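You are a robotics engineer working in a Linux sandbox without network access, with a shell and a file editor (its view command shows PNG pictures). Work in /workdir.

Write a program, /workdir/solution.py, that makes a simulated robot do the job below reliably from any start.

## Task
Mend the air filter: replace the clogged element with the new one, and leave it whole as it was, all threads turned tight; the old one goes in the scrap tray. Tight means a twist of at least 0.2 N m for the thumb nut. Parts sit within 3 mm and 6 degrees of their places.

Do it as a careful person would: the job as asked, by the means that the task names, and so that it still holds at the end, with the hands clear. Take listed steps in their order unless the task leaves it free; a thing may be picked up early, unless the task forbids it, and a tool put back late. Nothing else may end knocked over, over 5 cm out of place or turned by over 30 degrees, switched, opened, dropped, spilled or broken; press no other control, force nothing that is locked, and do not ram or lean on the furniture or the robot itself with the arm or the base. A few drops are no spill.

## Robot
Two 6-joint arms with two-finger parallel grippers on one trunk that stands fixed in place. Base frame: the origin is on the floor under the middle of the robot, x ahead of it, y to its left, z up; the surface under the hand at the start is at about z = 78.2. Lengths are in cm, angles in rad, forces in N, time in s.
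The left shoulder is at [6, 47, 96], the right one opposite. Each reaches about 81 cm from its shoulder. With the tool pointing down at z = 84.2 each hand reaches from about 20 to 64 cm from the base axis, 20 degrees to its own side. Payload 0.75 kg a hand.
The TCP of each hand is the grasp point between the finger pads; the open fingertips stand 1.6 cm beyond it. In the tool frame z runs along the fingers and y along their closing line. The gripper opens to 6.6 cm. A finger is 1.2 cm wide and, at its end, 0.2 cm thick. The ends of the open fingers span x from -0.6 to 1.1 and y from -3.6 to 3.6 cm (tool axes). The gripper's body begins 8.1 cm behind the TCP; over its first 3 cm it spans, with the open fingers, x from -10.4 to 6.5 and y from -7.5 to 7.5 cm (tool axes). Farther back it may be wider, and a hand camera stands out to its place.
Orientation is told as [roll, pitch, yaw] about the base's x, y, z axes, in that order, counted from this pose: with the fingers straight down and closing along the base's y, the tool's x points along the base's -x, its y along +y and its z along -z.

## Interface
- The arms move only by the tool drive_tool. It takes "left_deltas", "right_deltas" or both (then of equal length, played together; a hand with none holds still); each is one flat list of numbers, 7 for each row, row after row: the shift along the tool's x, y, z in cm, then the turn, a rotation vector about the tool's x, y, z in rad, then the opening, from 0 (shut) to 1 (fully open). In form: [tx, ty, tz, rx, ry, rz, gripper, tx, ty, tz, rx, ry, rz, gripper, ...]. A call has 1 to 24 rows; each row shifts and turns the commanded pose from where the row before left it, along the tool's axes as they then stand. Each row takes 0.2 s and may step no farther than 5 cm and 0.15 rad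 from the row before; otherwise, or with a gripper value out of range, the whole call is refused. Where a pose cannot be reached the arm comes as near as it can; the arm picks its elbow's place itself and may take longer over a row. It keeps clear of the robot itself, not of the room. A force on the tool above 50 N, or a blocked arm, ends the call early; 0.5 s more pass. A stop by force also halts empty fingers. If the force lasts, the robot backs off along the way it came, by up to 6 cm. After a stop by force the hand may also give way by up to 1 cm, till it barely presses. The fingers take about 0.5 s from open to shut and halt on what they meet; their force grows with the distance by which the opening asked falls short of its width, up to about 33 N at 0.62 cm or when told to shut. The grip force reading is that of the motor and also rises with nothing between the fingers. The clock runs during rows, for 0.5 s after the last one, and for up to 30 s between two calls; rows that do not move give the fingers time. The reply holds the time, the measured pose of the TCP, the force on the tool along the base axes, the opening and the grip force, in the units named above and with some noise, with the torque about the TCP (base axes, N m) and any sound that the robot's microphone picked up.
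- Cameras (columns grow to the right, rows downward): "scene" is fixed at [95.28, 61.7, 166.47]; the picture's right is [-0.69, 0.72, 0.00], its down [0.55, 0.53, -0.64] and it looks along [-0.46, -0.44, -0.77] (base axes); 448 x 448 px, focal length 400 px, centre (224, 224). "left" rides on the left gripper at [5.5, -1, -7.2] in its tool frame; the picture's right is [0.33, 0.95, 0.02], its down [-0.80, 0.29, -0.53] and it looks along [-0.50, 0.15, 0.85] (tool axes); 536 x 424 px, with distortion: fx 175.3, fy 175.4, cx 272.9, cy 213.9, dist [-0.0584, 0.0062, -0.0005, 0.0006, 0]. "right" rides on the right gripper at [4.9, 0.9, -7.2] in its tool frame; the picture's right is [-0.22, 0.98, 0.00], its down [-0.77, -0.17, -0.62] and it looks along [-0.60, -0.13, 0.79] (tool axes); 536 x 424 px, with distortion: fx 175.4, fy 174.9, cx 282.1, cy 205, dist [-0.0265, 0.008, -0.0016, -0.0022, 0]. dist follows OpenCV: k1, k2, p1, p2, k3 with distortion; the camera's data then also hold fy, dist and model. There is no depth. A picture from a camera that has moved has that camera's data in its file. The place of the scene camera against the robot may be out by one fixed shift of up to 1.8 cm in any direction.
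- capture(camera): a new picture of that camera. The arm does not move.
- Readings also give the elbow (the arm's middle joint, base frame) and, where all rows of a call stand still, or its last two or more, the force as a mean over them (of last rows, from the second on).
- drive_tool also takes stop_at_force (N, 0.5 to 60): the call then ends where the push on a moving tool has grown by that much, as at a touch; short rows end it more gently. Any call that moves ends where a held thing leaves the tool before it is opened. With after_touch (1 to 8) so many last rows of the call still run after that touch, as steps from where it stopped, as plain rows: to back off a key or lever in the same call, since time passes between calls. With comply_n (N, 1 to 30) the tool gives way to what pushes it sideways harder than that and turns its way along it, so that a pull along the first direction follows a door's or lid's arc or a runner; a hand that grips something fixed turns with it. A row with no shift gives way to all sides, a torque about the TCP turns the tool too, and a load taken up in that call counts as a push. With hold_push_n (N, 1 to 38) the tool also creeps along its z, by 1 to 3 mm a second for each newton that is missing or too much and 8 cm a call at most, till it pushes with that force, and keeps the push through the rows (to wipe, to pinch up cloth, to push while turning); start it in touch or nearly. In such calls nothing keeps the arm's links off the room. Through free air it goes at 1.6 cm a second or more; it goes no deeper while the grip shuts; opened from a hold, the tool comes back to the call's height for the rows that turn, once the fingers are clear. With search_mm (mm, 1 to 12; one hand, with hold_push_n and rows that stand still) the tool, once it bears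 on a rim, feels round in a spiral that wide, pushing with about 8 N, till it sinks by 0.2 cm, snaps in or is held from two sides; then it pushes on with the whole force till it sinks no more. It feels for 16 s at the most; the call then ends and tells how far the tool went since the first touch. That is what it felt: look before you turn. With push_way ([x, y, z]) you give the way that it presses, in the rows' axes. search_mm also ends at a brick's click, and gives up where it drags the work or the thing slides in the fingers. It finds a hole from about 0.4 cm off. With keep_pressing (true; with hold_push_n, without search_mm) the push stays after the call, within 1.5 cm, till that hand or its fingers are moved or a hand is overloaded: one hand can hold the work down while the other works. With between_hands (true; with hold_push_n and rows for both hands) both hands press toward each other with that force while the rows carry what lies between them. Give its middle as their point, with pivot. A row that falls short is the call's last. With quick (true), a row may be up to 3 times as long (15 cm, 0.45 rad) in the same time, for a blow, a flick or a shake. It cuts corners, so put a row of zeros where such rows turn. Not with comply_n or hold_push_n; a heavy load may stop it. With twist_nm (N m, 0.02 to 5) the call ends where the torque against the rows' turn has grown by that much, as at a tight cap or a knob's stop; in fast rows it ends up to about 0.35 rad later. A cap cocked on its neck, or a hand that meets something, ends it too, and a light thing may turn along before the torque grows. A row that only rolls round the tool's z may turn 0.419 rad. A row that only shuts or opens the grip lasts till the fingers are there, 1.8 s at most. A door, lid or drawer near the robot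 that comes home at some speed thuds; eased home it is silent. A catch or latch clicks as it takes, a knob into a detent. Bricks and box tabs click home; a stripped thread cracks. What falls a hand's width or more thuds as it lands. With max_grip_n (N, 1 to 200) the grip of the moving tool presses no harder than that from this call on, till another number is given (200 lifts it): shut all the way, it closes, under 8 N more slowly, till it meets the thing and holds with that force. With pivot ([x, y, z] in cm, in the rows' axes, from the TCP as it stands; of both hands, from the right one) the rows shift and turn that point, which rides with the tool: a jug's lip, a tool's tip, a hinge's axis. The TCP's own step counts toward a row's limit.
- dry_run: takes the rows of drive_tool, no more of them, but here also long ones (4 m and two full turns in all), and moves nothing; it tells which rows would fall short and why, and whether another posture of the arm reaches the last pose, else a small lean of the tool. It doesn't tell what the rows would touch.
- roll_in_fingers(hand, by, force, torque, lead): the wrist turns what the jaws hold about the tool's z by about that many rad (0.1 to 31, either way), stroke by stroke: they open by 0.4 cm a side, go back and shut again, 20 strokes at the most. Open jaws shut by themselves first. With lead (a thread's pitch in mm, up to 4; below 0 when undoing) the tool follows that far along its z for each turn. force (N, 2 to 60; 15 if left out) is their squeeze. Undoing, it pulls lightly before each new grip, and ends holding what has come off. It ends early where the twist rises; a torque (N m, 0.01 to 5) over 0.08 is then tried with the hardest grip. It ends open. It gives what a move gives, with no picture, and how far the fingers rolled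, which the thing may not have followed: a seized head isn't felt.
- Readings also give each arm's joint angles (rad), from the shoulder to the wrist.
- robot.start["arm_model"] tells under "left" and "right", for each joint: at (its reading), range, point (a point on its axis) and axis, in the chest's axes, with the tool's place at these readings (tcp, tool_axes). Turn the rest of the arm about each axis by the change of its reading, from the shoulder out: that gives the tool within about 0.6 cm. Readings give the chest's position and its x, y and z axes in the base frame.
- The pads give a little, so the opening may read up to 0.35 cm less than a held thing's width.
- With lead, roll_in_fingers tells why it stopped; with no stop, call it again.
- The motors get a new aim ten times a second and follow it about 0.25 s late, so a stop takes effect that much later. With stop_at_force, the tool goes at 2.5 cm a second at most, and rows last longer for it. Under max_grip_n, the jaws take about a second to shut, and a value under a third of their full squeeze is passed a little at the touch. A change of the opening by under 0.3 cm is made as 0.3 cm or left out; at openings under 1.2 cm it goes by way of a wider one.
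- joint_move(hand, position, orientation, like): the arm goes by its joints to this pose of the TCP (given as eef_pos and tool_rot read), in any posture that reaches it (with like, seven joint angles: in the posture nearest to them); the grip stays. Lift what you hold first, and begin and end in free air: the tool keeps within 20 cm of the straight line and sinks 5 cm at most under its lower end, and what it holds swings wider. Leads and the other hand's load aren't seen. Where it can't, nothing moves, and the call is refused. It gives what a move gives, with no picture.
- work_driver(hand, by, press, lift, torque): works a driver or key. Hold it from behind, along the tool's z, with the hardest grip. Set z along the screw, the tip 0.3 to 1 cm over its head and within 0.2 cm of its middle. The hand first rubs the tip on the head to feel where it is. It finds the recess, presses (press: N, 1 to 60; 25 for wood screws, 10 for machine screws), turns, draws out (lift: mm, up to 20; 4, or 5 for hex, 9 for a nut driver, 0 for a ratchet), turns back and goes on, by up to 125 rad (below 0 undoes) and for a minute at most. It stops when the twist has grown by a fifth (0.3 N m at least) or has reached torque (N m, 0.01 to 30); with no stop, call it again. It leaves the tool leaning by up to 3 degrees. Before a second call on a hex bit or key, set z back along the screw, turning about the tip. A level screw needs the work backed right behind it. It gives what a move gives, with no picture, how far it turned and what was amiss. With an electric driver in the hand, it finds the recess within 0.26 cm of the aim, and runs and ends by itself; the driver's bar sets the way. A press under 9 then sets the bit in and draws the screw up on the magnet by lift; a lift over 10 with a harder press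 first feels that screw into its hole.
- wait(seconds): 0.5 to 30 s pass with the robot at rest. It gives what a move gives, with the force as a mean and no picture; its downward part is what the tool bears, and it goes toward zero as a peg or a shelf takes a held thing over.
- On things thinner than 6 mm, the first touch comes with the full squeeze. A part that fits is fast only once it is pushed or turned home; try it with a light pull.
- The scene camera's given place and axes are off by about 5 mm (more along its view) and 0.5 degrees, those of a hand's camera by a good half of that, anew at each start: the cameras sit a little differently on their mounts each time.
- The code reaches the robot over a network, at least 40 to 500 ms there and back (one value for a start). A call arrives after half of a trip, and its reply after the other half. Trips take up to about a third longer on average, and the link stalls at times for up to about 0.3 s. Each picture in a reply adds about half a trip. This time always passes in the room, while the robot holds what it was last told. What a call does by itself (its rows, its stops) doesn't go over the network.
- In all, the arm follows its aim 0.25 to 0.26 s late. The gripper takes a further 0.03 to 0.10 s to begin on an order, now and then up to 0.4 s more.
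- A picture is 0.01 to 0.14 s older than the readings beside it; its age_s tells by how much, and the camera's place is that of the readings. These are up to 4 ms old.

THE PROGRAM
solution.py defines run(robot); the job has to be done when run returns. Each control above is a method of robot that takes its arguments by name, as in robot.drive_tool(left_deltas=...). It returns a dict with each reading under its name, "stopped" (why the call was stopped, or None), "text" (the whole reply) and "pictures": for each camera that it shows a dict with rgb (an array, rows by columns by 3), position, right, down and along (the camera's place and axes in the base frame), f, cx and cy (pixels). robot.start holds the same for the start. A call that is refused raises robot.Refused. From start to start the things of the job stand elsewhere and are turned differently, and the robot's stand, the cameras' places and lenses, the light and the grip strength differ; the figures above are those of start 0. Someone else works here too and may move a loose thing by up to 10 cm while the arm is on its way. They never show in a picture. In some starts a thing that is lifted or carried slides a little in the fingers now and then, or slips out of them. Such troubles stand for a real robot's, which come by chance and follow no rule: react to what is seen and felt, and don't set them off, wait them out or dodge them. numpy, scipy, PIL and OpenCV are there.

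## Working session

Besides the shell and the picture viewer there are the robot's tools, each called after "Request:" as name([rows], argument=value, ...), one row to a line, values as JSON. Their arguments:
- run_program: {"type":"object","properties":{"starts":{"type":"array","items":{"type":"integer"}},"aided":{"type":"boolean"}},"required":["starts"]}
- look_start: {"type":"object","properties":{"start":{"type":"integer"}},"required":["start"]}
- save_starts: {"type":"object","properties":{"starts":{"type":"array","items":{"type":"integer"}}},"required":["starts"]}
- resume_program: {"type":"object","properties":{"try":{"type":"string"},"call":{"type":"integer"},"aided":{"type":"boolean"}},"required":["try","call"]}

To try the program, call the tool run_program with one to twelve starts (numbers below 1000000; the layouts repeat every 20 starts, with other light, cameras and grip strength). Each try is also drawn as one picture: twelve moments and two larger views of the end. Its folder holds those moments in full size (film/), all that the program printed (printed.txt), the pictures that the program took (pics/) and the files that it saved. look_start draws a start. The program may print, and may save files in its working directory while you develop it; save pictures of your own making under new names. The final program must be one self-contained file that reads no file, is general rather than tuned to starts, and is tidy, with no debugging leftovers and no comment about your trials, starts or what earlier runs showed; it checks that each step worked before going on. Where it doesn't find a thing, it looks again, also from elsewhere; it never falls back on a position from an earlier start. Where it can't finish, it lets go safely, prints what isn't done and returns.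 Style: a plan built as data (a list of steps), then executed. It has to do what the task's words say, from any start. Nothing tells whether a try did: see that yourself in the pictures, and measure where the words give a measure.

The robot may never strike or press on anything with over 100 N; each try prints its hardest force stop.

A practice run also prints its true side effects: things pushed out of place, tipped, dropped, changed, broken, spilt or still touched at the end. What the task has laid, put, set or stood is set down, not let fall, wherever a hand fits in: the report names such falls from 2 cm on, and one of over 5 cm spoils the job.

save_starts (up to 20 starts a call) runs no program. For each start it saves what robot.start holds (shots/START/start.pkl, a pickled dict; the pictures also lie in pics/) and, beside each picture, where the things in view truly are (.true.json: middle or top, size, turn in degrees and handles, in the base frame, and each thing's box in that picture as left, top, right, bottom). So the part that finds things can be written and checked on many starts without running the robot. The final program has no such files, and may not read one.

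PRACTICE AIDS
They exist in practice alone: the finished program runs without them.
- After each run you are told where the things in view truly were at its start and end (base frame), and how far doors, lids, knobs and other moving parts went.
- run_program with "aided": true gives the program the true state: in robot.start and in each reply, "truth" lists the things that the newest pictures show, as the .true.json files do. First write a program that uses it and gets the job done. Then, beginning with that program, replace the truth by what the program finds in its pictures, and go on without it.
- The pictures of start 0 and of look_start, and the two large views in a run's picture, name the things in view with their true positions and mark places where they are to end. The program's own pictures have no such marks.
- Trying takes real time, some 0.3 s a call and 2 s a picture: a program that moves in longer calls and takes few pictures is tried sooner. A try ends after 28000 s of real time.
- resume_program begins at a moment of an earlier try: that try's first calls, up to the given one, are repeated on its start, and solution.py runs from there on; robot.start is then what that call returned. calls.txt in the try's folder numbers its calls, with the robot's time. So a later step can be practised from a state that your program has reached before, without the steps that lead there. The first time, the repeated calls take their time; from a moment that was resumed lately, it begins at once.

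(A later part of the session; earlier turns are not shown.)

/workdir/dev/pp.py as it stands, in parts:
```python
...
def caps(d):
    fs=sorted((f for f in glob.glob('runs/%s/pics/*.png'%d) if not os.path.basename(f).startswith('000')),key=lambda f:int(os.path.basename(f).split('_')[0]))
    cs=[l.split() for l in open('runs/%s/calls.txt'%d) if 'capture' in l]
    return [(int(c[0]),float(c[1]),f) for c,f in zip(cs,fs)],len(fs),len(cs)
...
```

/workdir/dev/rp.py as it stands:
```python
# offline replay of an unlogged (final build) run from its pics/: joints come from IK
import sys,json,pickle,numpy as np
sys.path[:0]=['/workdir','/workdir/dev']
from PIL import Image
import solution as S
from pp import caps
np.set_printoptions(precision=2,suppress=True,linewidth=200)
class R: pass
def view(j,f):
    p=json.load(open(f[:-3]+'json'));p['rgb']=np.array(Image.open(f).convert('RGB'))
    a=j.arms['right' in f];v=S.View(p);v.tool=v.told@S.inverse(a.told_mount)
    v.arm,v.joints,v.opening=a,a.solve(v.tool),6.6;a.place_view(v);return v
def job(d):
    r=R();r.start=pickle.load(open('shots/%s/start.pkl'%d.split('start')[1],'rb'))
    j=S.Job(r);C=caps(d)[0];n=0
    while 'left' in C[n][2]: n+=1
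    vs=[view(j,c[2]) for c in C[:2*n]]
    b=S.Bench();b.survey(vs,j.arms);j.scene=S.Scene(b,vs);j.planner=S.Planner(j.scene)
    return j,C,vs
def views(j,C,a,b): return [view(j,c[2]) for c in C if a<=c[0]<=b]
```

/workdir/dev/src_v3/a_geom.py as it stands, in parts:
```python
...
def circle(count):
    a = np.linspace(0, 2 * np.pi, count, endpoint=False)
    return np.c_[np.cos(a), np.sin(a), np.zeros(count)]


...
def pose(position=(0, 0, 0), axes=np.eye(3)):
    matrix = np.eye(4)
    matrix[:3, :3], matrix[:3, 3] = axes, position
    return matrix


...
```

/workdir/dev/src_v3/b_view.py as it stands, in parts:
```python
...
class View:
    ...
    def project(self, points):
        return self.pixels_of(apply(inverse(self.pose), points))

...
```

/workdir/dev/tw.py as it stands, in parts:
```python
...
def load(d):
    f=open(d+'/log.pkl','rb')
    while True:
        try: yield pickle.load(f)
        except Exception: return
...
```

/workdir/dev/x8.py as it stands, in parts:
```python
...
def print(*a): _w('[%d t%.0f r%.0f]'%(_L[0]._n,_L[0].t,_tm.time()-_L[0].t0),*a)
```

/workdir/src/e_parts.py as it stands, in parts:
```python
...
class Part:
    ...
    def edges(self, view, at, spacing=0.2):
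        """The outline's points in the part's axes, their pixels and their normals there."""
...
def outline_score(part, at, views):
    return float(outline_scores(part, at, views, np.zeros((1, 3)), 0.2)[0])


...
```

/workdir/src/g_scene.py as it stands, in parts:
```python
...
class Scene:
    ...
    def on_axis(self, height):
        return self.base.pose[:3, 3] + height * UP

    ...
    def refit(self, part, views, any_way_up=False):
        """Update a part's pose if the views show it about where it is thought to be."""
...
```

Request:
run_program(starts=[220,221,222,223,224,226,232,233])

```text
start 220: the program ran to its end; ended at 990 s after 739 calls; force stops 0; side effects: none; picture: runs/046_start220/film.png
truly, at the start (base frame, cm): air filter base middle [46.9, -10.9, 84.3], turned -80.0 degrees; new element middle [37.7, 13.9, 81.6], turned -164.0 degrees; element retainer middle [46.9, -10.9, 87.9], turned -80.0 degrees; filter bowl middle [46.9, -10.9, 85.6], turned -80.0 degrees; thumb nut middle [46.9, -10.9, 89.9], turned -80.0 degrees; clogged element middle [46.9, -10.9, 84.6], turned -80.0 degrees; scrap top [41.7, -28.2, 78.6], turned -126.0 degrees; spares board middle [35.7, 16.1, 78.7], turned -92.0 degrees; scrap tray middle [41.7, -28.2, 79.6], turned -126.0 degrees
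truly, at the end (base frame, cm): air filter base middle [46.8, -11.1, 84.3], turned -79.0 degrees; new element middle [46.8, -11.1, 84.6], turned -146.0 degrees; element retainer middle [46.8, -11.1, 87.9], turned -91.0 degrees; filter bowl middle [46.8, -11.1, 85.6], turned -66.0 degrees; thumb nut middle [46.8, -11.1, 89.9], turned 38.0 degrees; clogged element middle [41.6, -28.1, 81.1], turned 149.0 degrees; scrap top [41.7, -28.2, 78.6], turned -126.0 degrees; air filter leaflet middle [38.8, 49.0, 91.4], turned -94.0 degrees; scrap tray middle [41.7, -28.2, 79.6], turned -126.0 degrees; spares board middle [35.7, 16.1, 78.7], turned -92.0 degrees
truly, parts that move: airbrush needle stop turns from 0 (shut) to 360 (open) degrees: 0 at the start, 0 to 0 on the way, 0 at the end; airbrush air button slides from 0 (shut) to 2 (open) mm: -0 at the start, -0 to -0 on the way, -0 at the end; airbrush paint lever turns from 0 (shut) to 22 (open) degrees: -0 at the start, -0 to -0 on the way, -0 at the end
find the filter, the new element and the tray
unscrew the thumb nut
lay the thumb nut aside
lay the bowl aside
lay the retainer aside
put the clogged element in the scrap tray
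fit the new element
fit the retainer
fit the bowl
  the bowl slipped out of the fingers
put the thumb nut on
tighten the thumb nut
  twisted with 0.42 N m
leave the filter in its place
take the hands clear
The filter is mended.

start 221: the program ran to its end; ended at 897 s after 697 calls; force stops 0; side effects: none; picture: runs/046_start221/film.png
truly, at the start (base frame, cm): air filter base middle [39.5, -9.3, 84.4], turned -46.0 degrees; new element middle [46.9, 15.7, 81.8], turned -92.0 degrees; element retainer middle [39.5, -9.3, 87.9], turned -46.0 degrees; filter bowl middle [39.5, -9.3, 85.6], turned -46.0 degrees; thumb nut middle [39.5, -9.3, 89.9], turned -110.0 degrees; clogged element middle [39.5, -9.3, 84.6], turned -46.0 degrees; scrap top [41.0, -37.0, 78.8], turned -74.0 degrees; spares board middle [46.7, 13.0, 78.8], turned -145.0 degrees; scrap tray middle [41.0, -37.0, 80.0], turned -74.0 degrees; air hose middle [66.7, -2.3, 79.2]; used cotton swab middle [67.2, 6.5, 78.6], turned -93.0 degrees; airbrush needle stop middle [57.7, -41.8, 78.9], turned to 0.0 degrees (shut 0.0, open 360.0)
truly, at the end (base frame, cm): air filter base middle [39.4, -9.3, 84.4], turned -46.0 degrees; new element middle [39.4, -9.3, 84.6], turned 168.0 degrees; element retainer middle [39.4, -9.3, 87.9], turned -151.0 degrees; filter bowl middle [39.4, -9.2, 85.6], turned -68.0 degrees; thumb nut middle [39.4, -9.3, 89.8], turned 84.0 degrees; clogged element middle [40.9, -36.5, 81.3], turned -147.0 degrees; scrap top [41.0, -36.9, 78.8], turned -74.0 degrees; air filter leaflet middle [46.9, 45.3, 92.6], turned -94.0 degrees; scrap tray middle [41.0, -36.9, 80.0], turned -74.0 degrees; airbrush needle stop middle [57.7, -41.8, 78.9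], turned to 0.0 degrees (shut 0.0, open 360.0)
truly, parts that move: airbrush needle stop turns from 0 (shut) to 360 (open) degrees: 0 at the start, 0 to 0 on the way, 0 at the end; airbrush paint lever turns from 0 (shut) to 22 (open) degrees: -0 at the start, -0 to -0 on the way, -0 at the end; airbrush air button slides from 0 (shut) to 2 (open) mm: -0 at the start, -0 to -0 on the way, -0 at the end; paint mixer shaft turns from 0 (shut) to 360 (open) degrees: -0 at the start, -0 to -0 on the way, -0 at the end
find the filter, the new element and the tray
unscrew the thumb nut
lay the thumb nut aside
lay the bowl aside
lay the retainer aside
  the retainer slipped out of the fingers
put the clogged element in the scrap tray
fit the new element
fit the retainer
fit the bowl
put the thumb nut on
tighten the thumb nut
  twisted with 0.41 N m
leave the filter in its place
take the hands clear
The filter is mended.

start 222: the program ran to its end; ended at 1046 s after 734 calls; force stops 0; side effects: none; picture: runs/046_start222/film.png
truly, at the start (base frame, cm): air filter base middle [42.3, 2.9, 83.7], turned -104.0 degrees; new element middle [41.7, 21.7, 81.0], turned -153.0 degrees; element retainer middle [42.3, 2.9, 87.3], turned -104.0 degrees; filter bowl middle [42.3, 2.9, 85.0], turned -104.0 degrees; thumb nut middle [42.3, 2.9, 89.4], turned -104.0 degrees; clogged element middle [42.3, 2.9, 84.0], turned -104.0 degrees; scrap top [44.9, -18.4, 77.9], turned -98.0 degrees; spares board middle [40.1, 19.7, 78.0], turned -89.0 degrees; scrap tray middle [44.9, -18.4, 79.0], turned -98.0 degrees; air filter leaflet middle [41.4, 50.5, 91.0], turned -81.0 degrees; used cotton swab middle [62.8, 17.1, 77.7], turned -84.0 degrees
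truly, at the end (base frame, cm): air filter base middle [41.3, 3.9, 83.7], turned -108.0 degrees; new element middle [41.4, 3.9, 84.0], turned 0.0 degrees; element retainer middle [41.3, 3.9, 87.3], turned 17.0 degrees; filter bowl middle [41.3, 3.9, 85.0], turned -88.0 degrees; thumb nut middle [41.3, 3.9, 89.4], turned -23.0 degrees; clogged element middle [45.2, -18.4, 80.4], turned -132.0 degrees; scrap top [44.9, -18.4, 77.9], turned -98.0 degrees; air filter leaflet middle [41.4, 50.5, 91.0], turned -81.0 degrees; spares board middle [40.1, 19.7, 78.0], turned -89.0 degrees; scrap tray middle [44.9, -18.4, 79.0], turned -98.0 degrees
truly, parts that move: airbrush needle stop turns from 0 (shut) to 360 (open) degrees: 0 at the start, 0 to 0 on the way, 0 at the end; airbrush air button slides from 0 (shut) to 2 (open) mm: -0 at the start, -0 to -0 on the way, -0 at the end; paint mixer shaft turns from 0 (shut) to 360 (open) degrees: -0 at the start, -0 to -0 on the way, -0 at the end
find the filter, the new element and the tray
unscrew the thumb nut
lay the thumb nut aside
lay the bowl aside
lay the retainer aside
put the clogged element in the scrap tray
fit the new element
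fit the retainer
fit the bowl
put the thumb nut on
tighten the thumb nut
  twisted with 0.46 N m
leave the filter in its place
take the hands clear
The filter is mended.

start 223: the program ran to its end; ended at 1825 s after 1216 calls; force stops 0; side effects: none; picture: runs/046_start223/film.png
truly, at the start (base frame, cm): air filter base middle [37.9, 10.4, 84.7], turned -27.0 degrees; new element middle [39.0, 32.8, 82.0], turned 95.0 degrees; element retainer middle [37.9, 10.4, 88.2], turned -27.0 degrees; filter bowl middle [37.9, 10.4, 86.0], turned -27.0 degrees; thumb nut middle [37.9, 10.4, 90.2], turned -27.0 degrees; clogged element middle [37.9, 10.4, 84.9], turned -27.0 degrees; scrap top [41.9, -10.1, 79.1], turned -99.0 degrees; scrap tray middle [41.9, -10.1, 80.2], turned -99.0 degrees; spares board middle [35.5, 31.7, 79.1], turned -75.0 degrees; used cotton swab middle [64.4, 31.2, 78.8], turned -81.0 degrees; air hose middle [68.5, 22.1, 79.5]
truly, at the end (base frame, cm): air filter base middle [37.8, 10.6, 84.7], turned -27.0 degrees; new element middle [37.9, 10.6, 84.9], turned 146.0 degrees; element retainer middle [37.7, 10.6, 88.2], turned -133.0 degrees; filter bowl middle [37.3, 10.7, 87.4], turned -14.0 degrees; clogged element middle [42.2, -9.4, 81.5], turned -1.0 degrees; scrap top [41.9, -10.1, 79.1], turned -99.0 degrees; spares board middle [35.4, 31.7, 79.1], turned -74.0 degrees; air filter leaflet middle [42.1, 65.3, 91.8], turned -78.0 degrees; scrap tray middle [41.9, -10.1, 80.2], turned -99.0 degrees
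truly, parts that move: airbrush needle stop turns from 0 (shut) to 360 (open) degrees: 0 at the start, 0 to 0 on the way, 0 at the end; airbrush air button slides from 0 (shut) to 2 (open) mm: -0 at the start, -0 to -0 on the way, -0 at the end; paint mixer shaft turns from 0 (shut) to 360 (open) degrees: 0 at the start, 0 to 0 on the way, 0 at the end; airbrush paint lever turns from 0 (shut) to 22 (open) degrees: -0 at the start, -0 to -0 on the way, -0 at the end
find the filter, the new element and the tray
unscrew the thumb nut
lay the thumb nut aside
lay the bowl aside
lay the retainer aside
put the clogged element in the scrap tray
fit the new element
fit the retainer
fit the bowl
  the left arm stopped: stopped in row 14 (left hand): the held thing left the tool; the commanded pose is now the measured one
  the bowl slipped out of the fingers
Stopped: the bowl is nowhere to be seen. Not done: fit the bowl; put the thumb nut on; tighten the thumb nut; leave the filter in its place; take the hands clear

start 224: the program ran to its end; ended at 1092 s after 761 calls; force stops 0; side effects: none; picture: runs/046_start224/film.png
truly, at the start (base frame, cm): air filter base middle [43.6, 1.5, 84.3], turned -127.0 degrees; new element middle [37.8, 23.5, 81.5], turned -38.0 degrees; element retainer middle [43.6, 1.5, 87.8], turned -127.0 degrees; filter bowl middle [43.6, 1.5, 85.6], turned -127.0 degrees; thumb nut middle [43.6, 1.5, 89.8], turned -127.0 degrees; clogged element middle [43.6, 1.5, 84.5], turned -127.0 degrees; scrap top [52.0, -17.4, 78.6], turned -101.0 degrees; spares board middle [42.5, 23.9, 78.6], turned -43.0 degrees; scrap tray middle [52.0, -17.4, 79.7], turned -101.0 degrees; used cotton swab middle [64.1, 21.2, 78.4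], turned -79.0 degrees; air filter leaflet middle [42.8, 56.3, 92.1], turned -81.0 degrees; air hose middle [67.2, 11.8, 79.1]; airbrush needle stop middle [66.6, -28.0, 78.8], turned to 0.0 degrees (shut 0.0, open 360.0)
truly, at the end (base frame, cm): air filter base middle [41.4, 4.0, 84.3], turned -129.0 degrees; new element middle [41.4, 4.0, 84.5], turned -159.0 degrees; element retainer middle [41.3, 4.0, 87.8], turned -127.0 degrees; filter bowl middle [41.3, 4.0, 85.6], turned -150.0 degrees; thumb nut middle [41.4, 4.0, 89.8], turned 149.0 degrees; clogged element middle [52.4, -16.2, 81.1], turned -150.0 degrees; scrap top [52.0, -17.4, 78.6], turned -101.0 degrees; air filter leaflet middle [42.8, 56.3, 92.1], turned -81.0 degrees; spares board middle [42.5, 23.9, 78.6], turned -43.0 degrees
truly, parts that move: airbrush needle stop turns from 0 (shut) to 360 (open) degrees: 0 at the start, 0 to 0 on the way, 0 at the end; airbrush air button slides from 0 (shut) to 2 (open) mm: -0 at the start, -0 to -0 on the way, -0 at the end
find the filter, the new element and the tray
unscrew the thumb nut
lay the thumb nut aside
lay the bowl aside
lay the retainer aside
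put the clogged element in the scrap tray
fit the new element
fit the retainer
fit the bowl
put the thumb nut on
  the thumb nut is not where it was
tighten the thumb nut
  twisted with 0.37 N m
leave the filter in its place
take the hands clear
The filter is mended.

start 226: the program ran to its end; ended at 993 s after 794 calls; force stops 0; side effects: none; picture: runs/046_start226/film.png
truly, at the start (base frame, cm): air filter base middle [46.5, 6.6, 84.5], turned -63.0 degrees; new element middle [48.4, 24.0, 81.8], turned -82.0 degrees; element retainer middle [46.5, 6.6, 88.1], turned -63.0 degrees; filter bowl middle [46.5, 6.6, 85.8], turned -63.0 degrees; thumb nut middle [46.5, 6.6, 90.2], turned -63.0 degrees; clogged element middle [46.5, 6.6, 84.8], turned -63.0 degrees; scrap top [49.2, -16.4, 78.7], turned -77.0 degrees; spares board middle [48.4, 22.9, 78.8], turned -86.0 degrees; scrap tray middle [49.2, -16.4, 79.7], turned -77.0 degrees
truly, at the end (base frame, cm): air filter base middle [46.4, 6.7, 84.5], turned -63.0 degrees; new element middle [46.5, 6.7, 84.8], turned -136.0 degrees; element retainer middle [46.4, 6.7, 88.1], turned -142.0 degrees; filter bowl middle [46.4, 6.8, 85.8], turned -1.0 degrees; thumb nut middle [46.4, 6.7, 90.2], turned 76.0 degrees; clogged element middle [49.9, -18.9, 81.2], turned -31.0 degrees; scrap top [49.2, -16.4, 78.7], turned -77.0 degrees; air filter leaflet middle [41.3, 58.1, 92.4], turned -79.0 degrees; spares board middle [48.4, 22.9, 78.8], turned -86.0 degrees; scrap tray middle [49.2, -16.4, 79.7], turned -77.0 degrees
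truly, parts that move: airbrush needle stop turns from 0 (shut) to 360 (open) degrees: 0 at the start, 0 to 0 on the way, 0 at the end; airbrush air button slides from 0 (shut) to 2 (open) mm: -0 at the start, -0 to -0 on the way, -0 at the end
find the filter, the new element and the tray
unscrew the thumb nut
lay the thumb nut aside
lay the bowl aside
lay the retainer aside
put the clogged element in the scrap tray
fit the new element
fit the retainer
fit the bowl
put the thumb nut on
tighten the thumb nut
  the left arm stopped: it does not get to the height
  the left arm stopped: it does not get to the height
  twisted with 0.46 N m
leave the filter in its place
take the hands clear
The filter is mended.

start 232: the program ran to its end; ended at 900 s after 689 calls; force stops 0; side effects: none; picture: runs/046_start232/film.png
truly, at the start (base frame, cm): air filter base middle [42.5, 1.5, 83.8], turned -117.0 degrees; new element middle [45.4, 30.2, 81.0], turned 35.0 degrees; element retainer middle [42.5, 1.5, 87.5], turned -117.0 degrees; filter bowl middle [42.5, 1.5, 85.2], turned -117.0 degrees; thumb nut middle [42.5, 1.5, 89.6], turned -117.0 degrees; clogged element middle [42.5, 1.5, 84.1], turned -117.0 degrees; scrap top [50.8, -15.1, 77.9], turned -80.0 degrees; spares board middle [43.3, 28.7, 78.0], turned -101.0 degrees; scrap tray middle [50.8, -15.1, 79.1], turned -80.0 degrees; airbrush needle stop middle [65.4, -21.8, 78.1], turned to 0.0 degrees (shut 0.0, open 360.0); used cotton swab middle [66.0, 27.5, 77.7], turned -82.0 degrees
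truly, at the end (base frame, cm): air filter base middle [40.7, 3.5, 83.8], turned -117.0 degrees; new element middle [40.6, 3.5, 84.1], turned 84.0 degrees; element retainer middle [40.7, 3.5, 87.5], turned 2.0 degrees; filter bowl middle [40.7, 3.5, 85.2], turned -137.0 degrees; thumb nut middle [40.7, 3.5, 89.6], turned 134.0 degrees; clogged element middle [51.0, -15.3, 80.5], turned -141.0 degrees; scrap top [50.8, -15.1, 77.9], turned -80.0 degrees; spares board middle [43.2, 28.7, 78.0], turned -101.0 degrees; air filter leaflet middle [47.8, 63.7, 91.4], turned -87.0 degrees
truly, parts that move: airbrush needle stop turns from 0 (shut) to 360 (open) degrees: 0 at the start, 0 to 0 on the way, 0 at the end; airbrush air button slides from 0 (shut) to 2 (open) mm: -0 at the start, -0 to -0 on the way, -0 at the end
find the filter, the new element and the tray
unscrew the thumb nut
lay the thumb nut aside
lay the bowl aside
lay the retainer aside
put the clogged element in the scrap tray
fit the new element
  the new element is not where it was
fit the retainer
fit the bowl
put the thumb nut on
tighten the thumb nut
  twisted with 0.39 N m
leave the filter in its place
take the hands clear
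The filter is mended.

start 233: the program ran to its end; ended at 978 s after 799 calls; force stops 0; side effects: none; picture: runs/046_start233/film.png
truly, at the start (base frame, cm): air filter base middle [44.3, 3.3, 84.7], turned -112.0 degrees; new element middle [47.6, 24.3, 82.1], turned -74.0 degrees; element retainer middle [44.3, 3.3, 88.2], turned -112.0 degrees; filter bowl middle [44.3, 3.3, 86.0], turned -112.0 degrees; thumb nut middle [44.3, 3.3, 90.5], turned -56.0 degrees; clogged element middle [44.3, 3.3, 85.0], turned -112.0 degrees; scrap top [40.6, -27.2, 79.1], turned -94.0 degrees; spares board middle [47.4, 22.1, 79.2], turned -79.0 degrees; scrap tray middle [40.6, -27.2, 80.2], turned -94.0 degrees; used cotton swab middle [68.0, 17.2, 78.9], turned -89.0 degrees; air filter leaflet middle [49.9, 53.2, 92.2], turned -93.0 degrees
truly, at the end (base frame, cm): air filter base middle [43.3, 5.5, 84.7], turned -106.0 degrees; new element middle [43.3, 5.5, 85.0], turned 101.0 degrees; element retainer middle [43.3, 5.5, 88.2], turned -115.0 degrees; filter bowl middle [43.3, 5.5, 86.0], turned -141.0 degrees; thumb nut middle [43.3, 5.5, 90.2], turned -86.0 degrees; clogged element middle [40.5, -27.9, 81.6], turned -79.0 degrees; scrap top [40.6, -27.2, 79.1], turned -94.0 degrees; scrap tray middle [40.6, -27.2, 80.2], turned -94.0 degrees; air filter leaflet middle [49.9, 53.2, 92.2], turned -93.0 degrees; spares board middle [47.4, 22.1, 79.2], turned -79.0 degrees
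truly, parts that move: airbrush needle stop turns from 0 (shut) to 360 (open) degrees: 0 at the start, 0 to 0 on the way, 0 at the end; airbrush air button slides from 0 (shut) to 2 (open) mm: -0 at the start, -0 to -0 on the way, -0 at the end
find the filter, the new element and the tray
unscrew the thumb nut
lay the thumb nut aside
lay the bowl aside
lay the retainer aside
put the clogged element in the scrap tray
fit the new element
fit the retainer
fit the bowl
put the thumb nut on
tighten the thumb nut
  twisted with 0.39 N m
leave the filter in its place
take the hands clear
The filter is mended.
```

View /workdir/runs/046_start223/film.png

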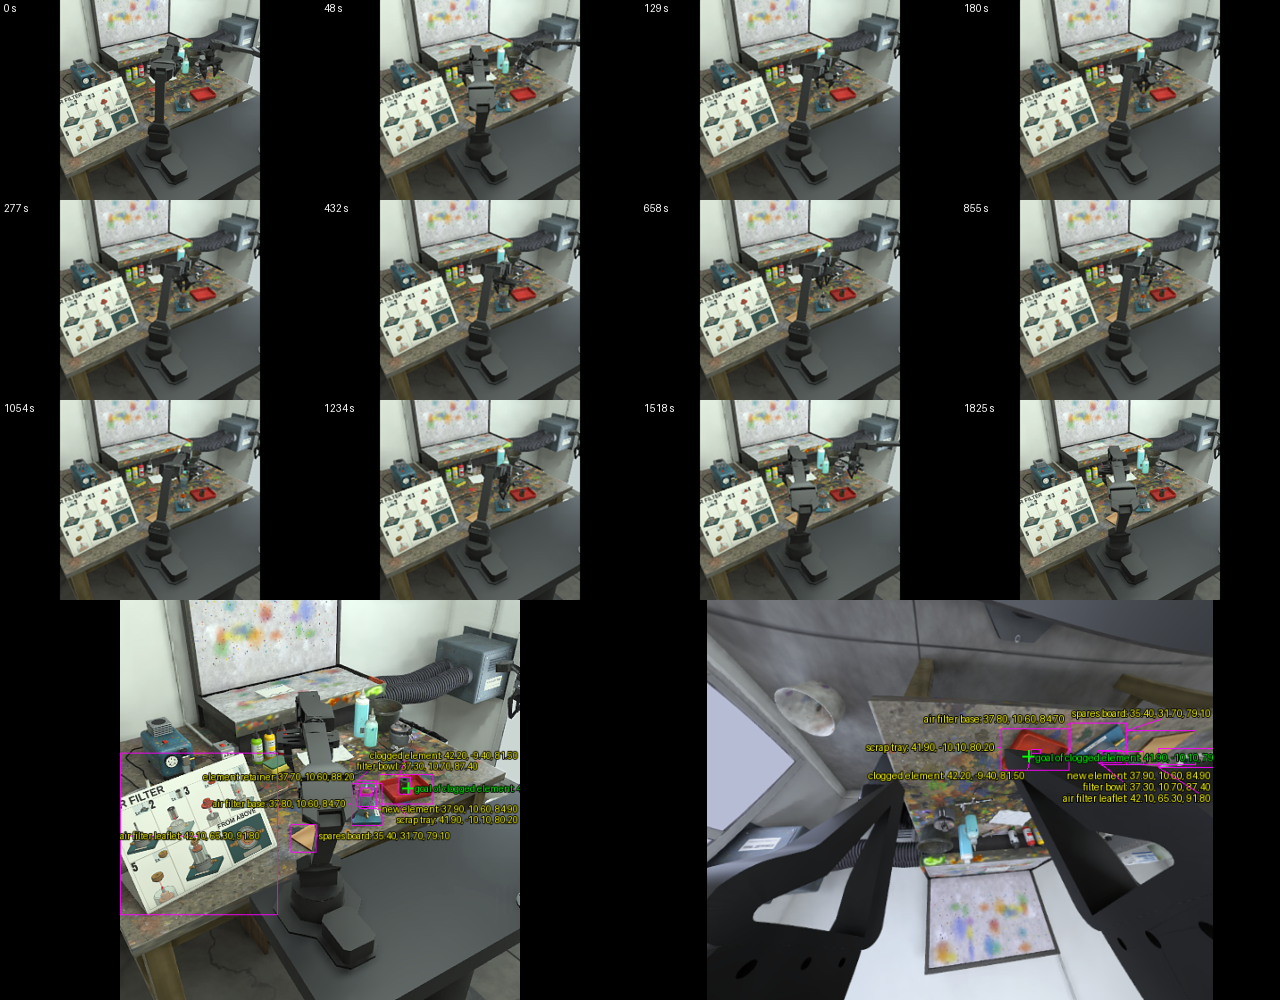

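```bash
cd /workdir && cat dev/pp.py; ls runs/046_start223 shots | head -80; grep -n -i "left the tool" runs/046_start223/calls.txt | head; wc -l runs/046_start223/calls.txt; sed -n 500,620p runs/046_start223/calls.txt | cut -c1-150
```

```text
import sys,glob,os
from PIL import Image,ImageDraw
def caps(d):
    fs=sorted((f for f in glob.glob('runs/%s/pics/*.png'%d) if not os.path.basename(f).startswith('000')),key=lambda f:int(os.path.basename(f).split('_')[0]))
    cs=[l.split() for l in open('runs/%s/calls.txt'%d) if 'capture' in l]
    return [(int(c[0]),float(c[1]),f) for c,f in zip(cs,fs)],len(fs),len(cs)
if __name__=='__main__':
    C,a,b=caps(sys.argv[1]);print(a,b)
    want=[int(x) for x in sys.argv[3:]]
    if not want: print(' '.join('%d@%d'%c[:2] for c in C if c[0]>int(sys.argv[2])));sys.exit()
    sel=[min(C,key=lambda c:abs(c[0]-w)) for w in want]
    W,H=400,316;im=Image.new('RGB',(W*3,H*((len(sel)+2)//3)))
    for i,c in enumerate(sel):
        t=Image.open(c[2]).convert('RGB').resize((W,H));ImageDraw.Draw(t).text((4,4),'%d %.0fs'%c[:2],fill='yellow');im.paste(t,(W*(i%3),H*(i//3)))
    im.save(sys.argv[2])
runs/046_start223:
calls.txt
film
film.png
pics
printed.txt
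solution.py

shots:
0
1
10
11
12
13
14
15
16
17
18
19
2
206
213
3
4
5
6
7
8
9
1216 runs/046_start223/calls.txt
500 749.6 s drive_tool
501 750.0 s capture
502 752.1 s joint_move
503 754.6 s joint_move
504 755.8 s joint_move
505 757.7 s drive_tool
506 758.1 s capture
507 759.7 s drive_tool
508 760.0 s capture
509 761.6 s drive_tool
510 762.0 s capture
511 764.4 s drive_tool
512 766.9 s drive_tool
513 769.2 s drive_tool
514 771.3 s drive_tool
515 772.6 s drive_tool
516 773.8 s drive_tool
517 775.1 s drive_tool
518 776.4 s drive_tool
519 777.6 s drive_tool
520 778.9 s drive_tool
521 780.2 s drive_tool
522 781.5 s drive_tool
523 782.7 s drive_tool
524 784.0 s drive_tool
525 785.3 s drive_tool
526 786.5 s drive_tool
527 788.0 s drive_tool
528 788.5 s capture
529 790.2 s drive_tool
530 791.6 s drive_tool
531 793.0 s drive_tool
532 794.3 s drive_tool
533 795.5 s drive_tool
534 796.8 s drive_tool
535 798.2 s drive_tool
536 799.5 s drive_tool
537 800.7 s drive_tool
538 802.0 s drive_tool
539 803.3 s drive_tool
540 804.6 s drive_tool
541 805.9 s drive_tool
542 807.2 s drive_tool
543 810.0 s drive_tool
544 811.6 s joint_move
545 812.6 s drive_tool
546 813.0 s capture
547 816.0 s joint_move
548 817.0 s drive_tool
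549 817.4 s capture
550 820.0 s joint_move
551 821.0 s drive_tool
552 821.4 s capture
553 826.8 s drive_tool
554 828.3 s drive_tool
555 829.6 s drive_tool
556 831.4 s drive_tool
557 831.8 s capture
558 835.7 s drive_tool
559 837.5 s drive_tool
560 837.9 s capture
561 839.5 s drive_tool
562 839.9 s capture
563 841.5 s drive_tool
564 841.9 s capture
565 843.8 s joint_move
566 845.7 s drive_tool
567 846.0 s capture
568 847.7 s drive_tool
569 848.1 s capture
570 849.7 s drive_tool
571 850.0 s capture
572 852.1 s drive_tool
573 854.7 s drive_tool
574 856.8 s drive_tool
575 858.8 s drive_tool
576 860.1 s drive_tool
577 861.3 s drive_tool
578 862.6 s drive_tool
579 863.8 s drive_tool
580 865.1 s drive_tool
581 866.3 s drive_tool
582 867.6 s drive_tool
583 868.9 s drive_tool
584 870.1 s drive_tool
585 871.4 s drive_tool
586 872.7 s drive_tool
587 874.0 s drive_tool
588 875.2 s drive_tool
589 876.5 s drive_tool
590 877.8 s drive_tool
591 880.6 s drive_tool
592 882.7 s joint_move
593 883.8 s drive_tool
594 884.2 s capture
595 887.2 s joint_move
596 888.3 s drive_tool
597 888.6 s capture
598 891.0 s joint_move
599 892.1 s drive_tool
600 892.5 s capture
601 898.0 s drive_tool
602 899.4 s drive_tool
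603 900.7 s drive_tool
604 902.6 s drive_tool
605 903.0 s capture
606 906.9 s drive_tool
607 908.7 s drive_tool
608 909.1 s capture
609 910.7 s drive_tool
610 911.0 s capture
611 912.7 s drive_tool
612 913.1 s capture
613 915.4 s joint_move
614 917.3 s drive_tool
615 917.7 s capture
616 919.3 s drive_tool
617 919.6 s capture
618 921.3 s drive_tool
619 921.6 s capture
620 923.6 s drive_tool
```

```bash
cd /workdir && python dev/pp.py 046_start223 440; python dev/pp.py 046_start223 /tmp/a.png 501 510 528 546 549 552 594 597 600
```

```text
247 247
441@663 445@671 458@690 460@693 464@698 471@706 482@721 485@726 489@731 494@740 497@745 499@747 501@750 506@758 508@760 510@762 528@788 546@813 549@817 552@821 557@831 560@837 562@839 564@841 567@846 569@848 571@850 594@884 597@888 600@892 605@903 608@909 610@911 612@913 615@917 617@919 619@921 636@946 648@961 660@976 672@992 684@1007 699@1028 702@1032 705@1036 711@1048 714@1054 716@1056 718@1059 721@1063 723@1065 725@1067 742@1092 755@1108 767@1124 779@1139 791@1154 806@1175 809@1179 812@1184 819@1197 827@1210 830@1215 833@1218 836@1223 839@1228 847@1241 850@1247 852@1249 854@1251 857@1258 859@1260 861@1262 883@1295 886@1300 889@1306 895@1317 898@1323 900@1325 902@1327 905@1332 907@1334 909@1336 931@1369 934@1374 937@1377 940@1381 943@1385 946@1389 949@1393 952@1398 956@1426 959@1430 964@1436 967@1441 972@1446 975@1451 982@1459 985@1463 988@1466 991@1470 994@1474 997@1478 1000@1482 1003@1486 1006@1490 1010@1495 1013@1499 1016@1502 1019@1506 1022@1509 1025@1514 1028@1517 1031@1522 1034@1526 1039@1562 1044@1569 1049@1575 1052@1579 1057@1585 1062@1592 1069@1602 1072@1605 1075@1609 1078@1612 1081@1616 1084@1620 1087@1624 1090@1628 1093@1632 1097@1638 1100@1641 1103@1644 1106@1648 1109@1652 1112@1656 1115@1660 1118@1664 1121@1668 1126@1675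 1129@1679 1132@1683 1137@1689 1140@1693 1143@1697 1148@1702 1151@1706 1154@1710 1158@1714 1161@1718 1164@1722 1169@1729 1172@1733 1175@1737 1180@1743 1183@1747 1186@1750 1191@1787 1194@1791 1197@1794 1200@1799 1206@1808 1209@1812
247 247
```

View /tmp/a.png

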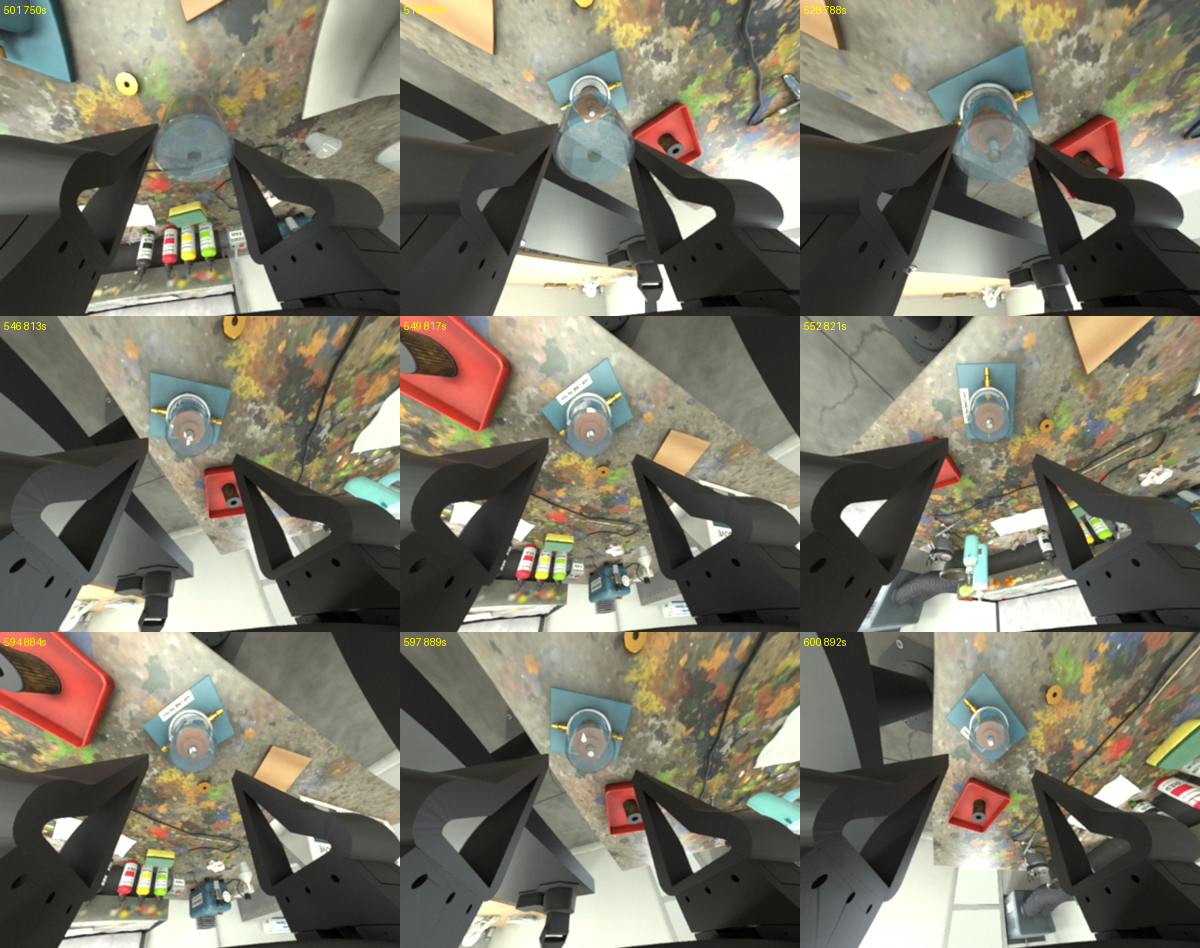

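Request:
save_starts(starts=[223])

```text
shots/223: start.pkl, pics/000_scene.true.json, pics/000_right.true.json, pics/000_left.true.json
```

```bash
cd /workdir && cat > dev/r223.py <<'EOF'
from rp import *
import os,cv2
d='046_start223'
if not os.path.exists('dev/j223.pkl'):
    j,C,vs=job(d);pickle.dump(j,open('dev/j223.pkl','wb'))
j=pickle.load(open('dev/j223.pkl','rb'));C=caps(d)[0];sc=j.scene;P=sc.parts
print(sc.scale,sc.base.pose[:3,3],sc.bench.height,[a.offsets for a in j.arms])
P['new element'].pose=P['clogged element'].pose;P['clogged element'].pose=None;P['thumb nut'].pose=None
b=P['bowl'];tiles=[]
for a,e in((546,549),(594,597),(699,702),(806,809),(883,886),(931,934),(937,940)):
    V=views(j,C,a,e);b.pose=S.pose(sc.on_axis(b.seat))
    ok=sc.refit(b,V);off=b.middle-sc.on_axis(b.rest+b.height/2)
    print(a,ok,sc.base.pose[:3,3],off,round(b.tilt,3),round(S.outline_score(b,b.pose,V),2),'at seat',round(S.outline_score(b,S.pose(sc.on_axis(b.seat)),V),2))
    for v in V:
        c=v.project(sc.on_axis(8)[None])[0];x0,y0=(c-60).astype(int)
        im=cv2.resize(v.rgb[y0:y0+120,x0:x0+120],(360,360),interpolation=cv2.INTER_CUBIC)
        for p in b.edges(v,b.pose,0.5)[1]: cv2.circle(im,tuple(((p-[x0,y0]+.5)*3).astype(int)),1,(255,0,0),-1)
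        tiles.append(im)
tiles=tiles[:12]
Image.fromarray(np.vstack([np.hstack(tiles[i:i+4]) for i in range(0,12,4)])).save('/tmp/a.png')
EOF
time python dev/r223.py
```

```text
0.9505047877278789 [37.56 10.23 78.77] 78.76328003721858 [array([-0.01,  0.  ,  0.02,  0.07,  0.04,  0.02]), array([ 0.01,  0.  ,  0.01, -0.01, -0.01,  0.04])]
546 True [37.42 10.38 78.77] [ 0.19 -0.08  0.29] 0.029 0.43 at seat 0.35
594 True [37.43 10.39 78.77] [ 0.03 -0.12  0.41] 0.0 0.42 at seat 0.32
699 True [37.43 10.39 78.77] [ 0.04 -0.08  0.48] 0.0 0.38 at seat 0.3
806 True [37.42 10.38 78.77] [ 0.01 -0.12  0.47] 0.0 0.44 at seat 0.34
883 False [37.43 10.4  78.77] [0. 0. 0.] 0.0 0.21 at seat 0.21
931 False [37.43 10.39 78.77] [0. 0. 0.] 0.0 0.17 at seat 0.17
937 False [37.44 10.43 78.77] [0. 0. 0.] 0.0 0.28 at seat 0.28
real	0m22.004s
user	0m33.969s
sys	0m1.290s
```

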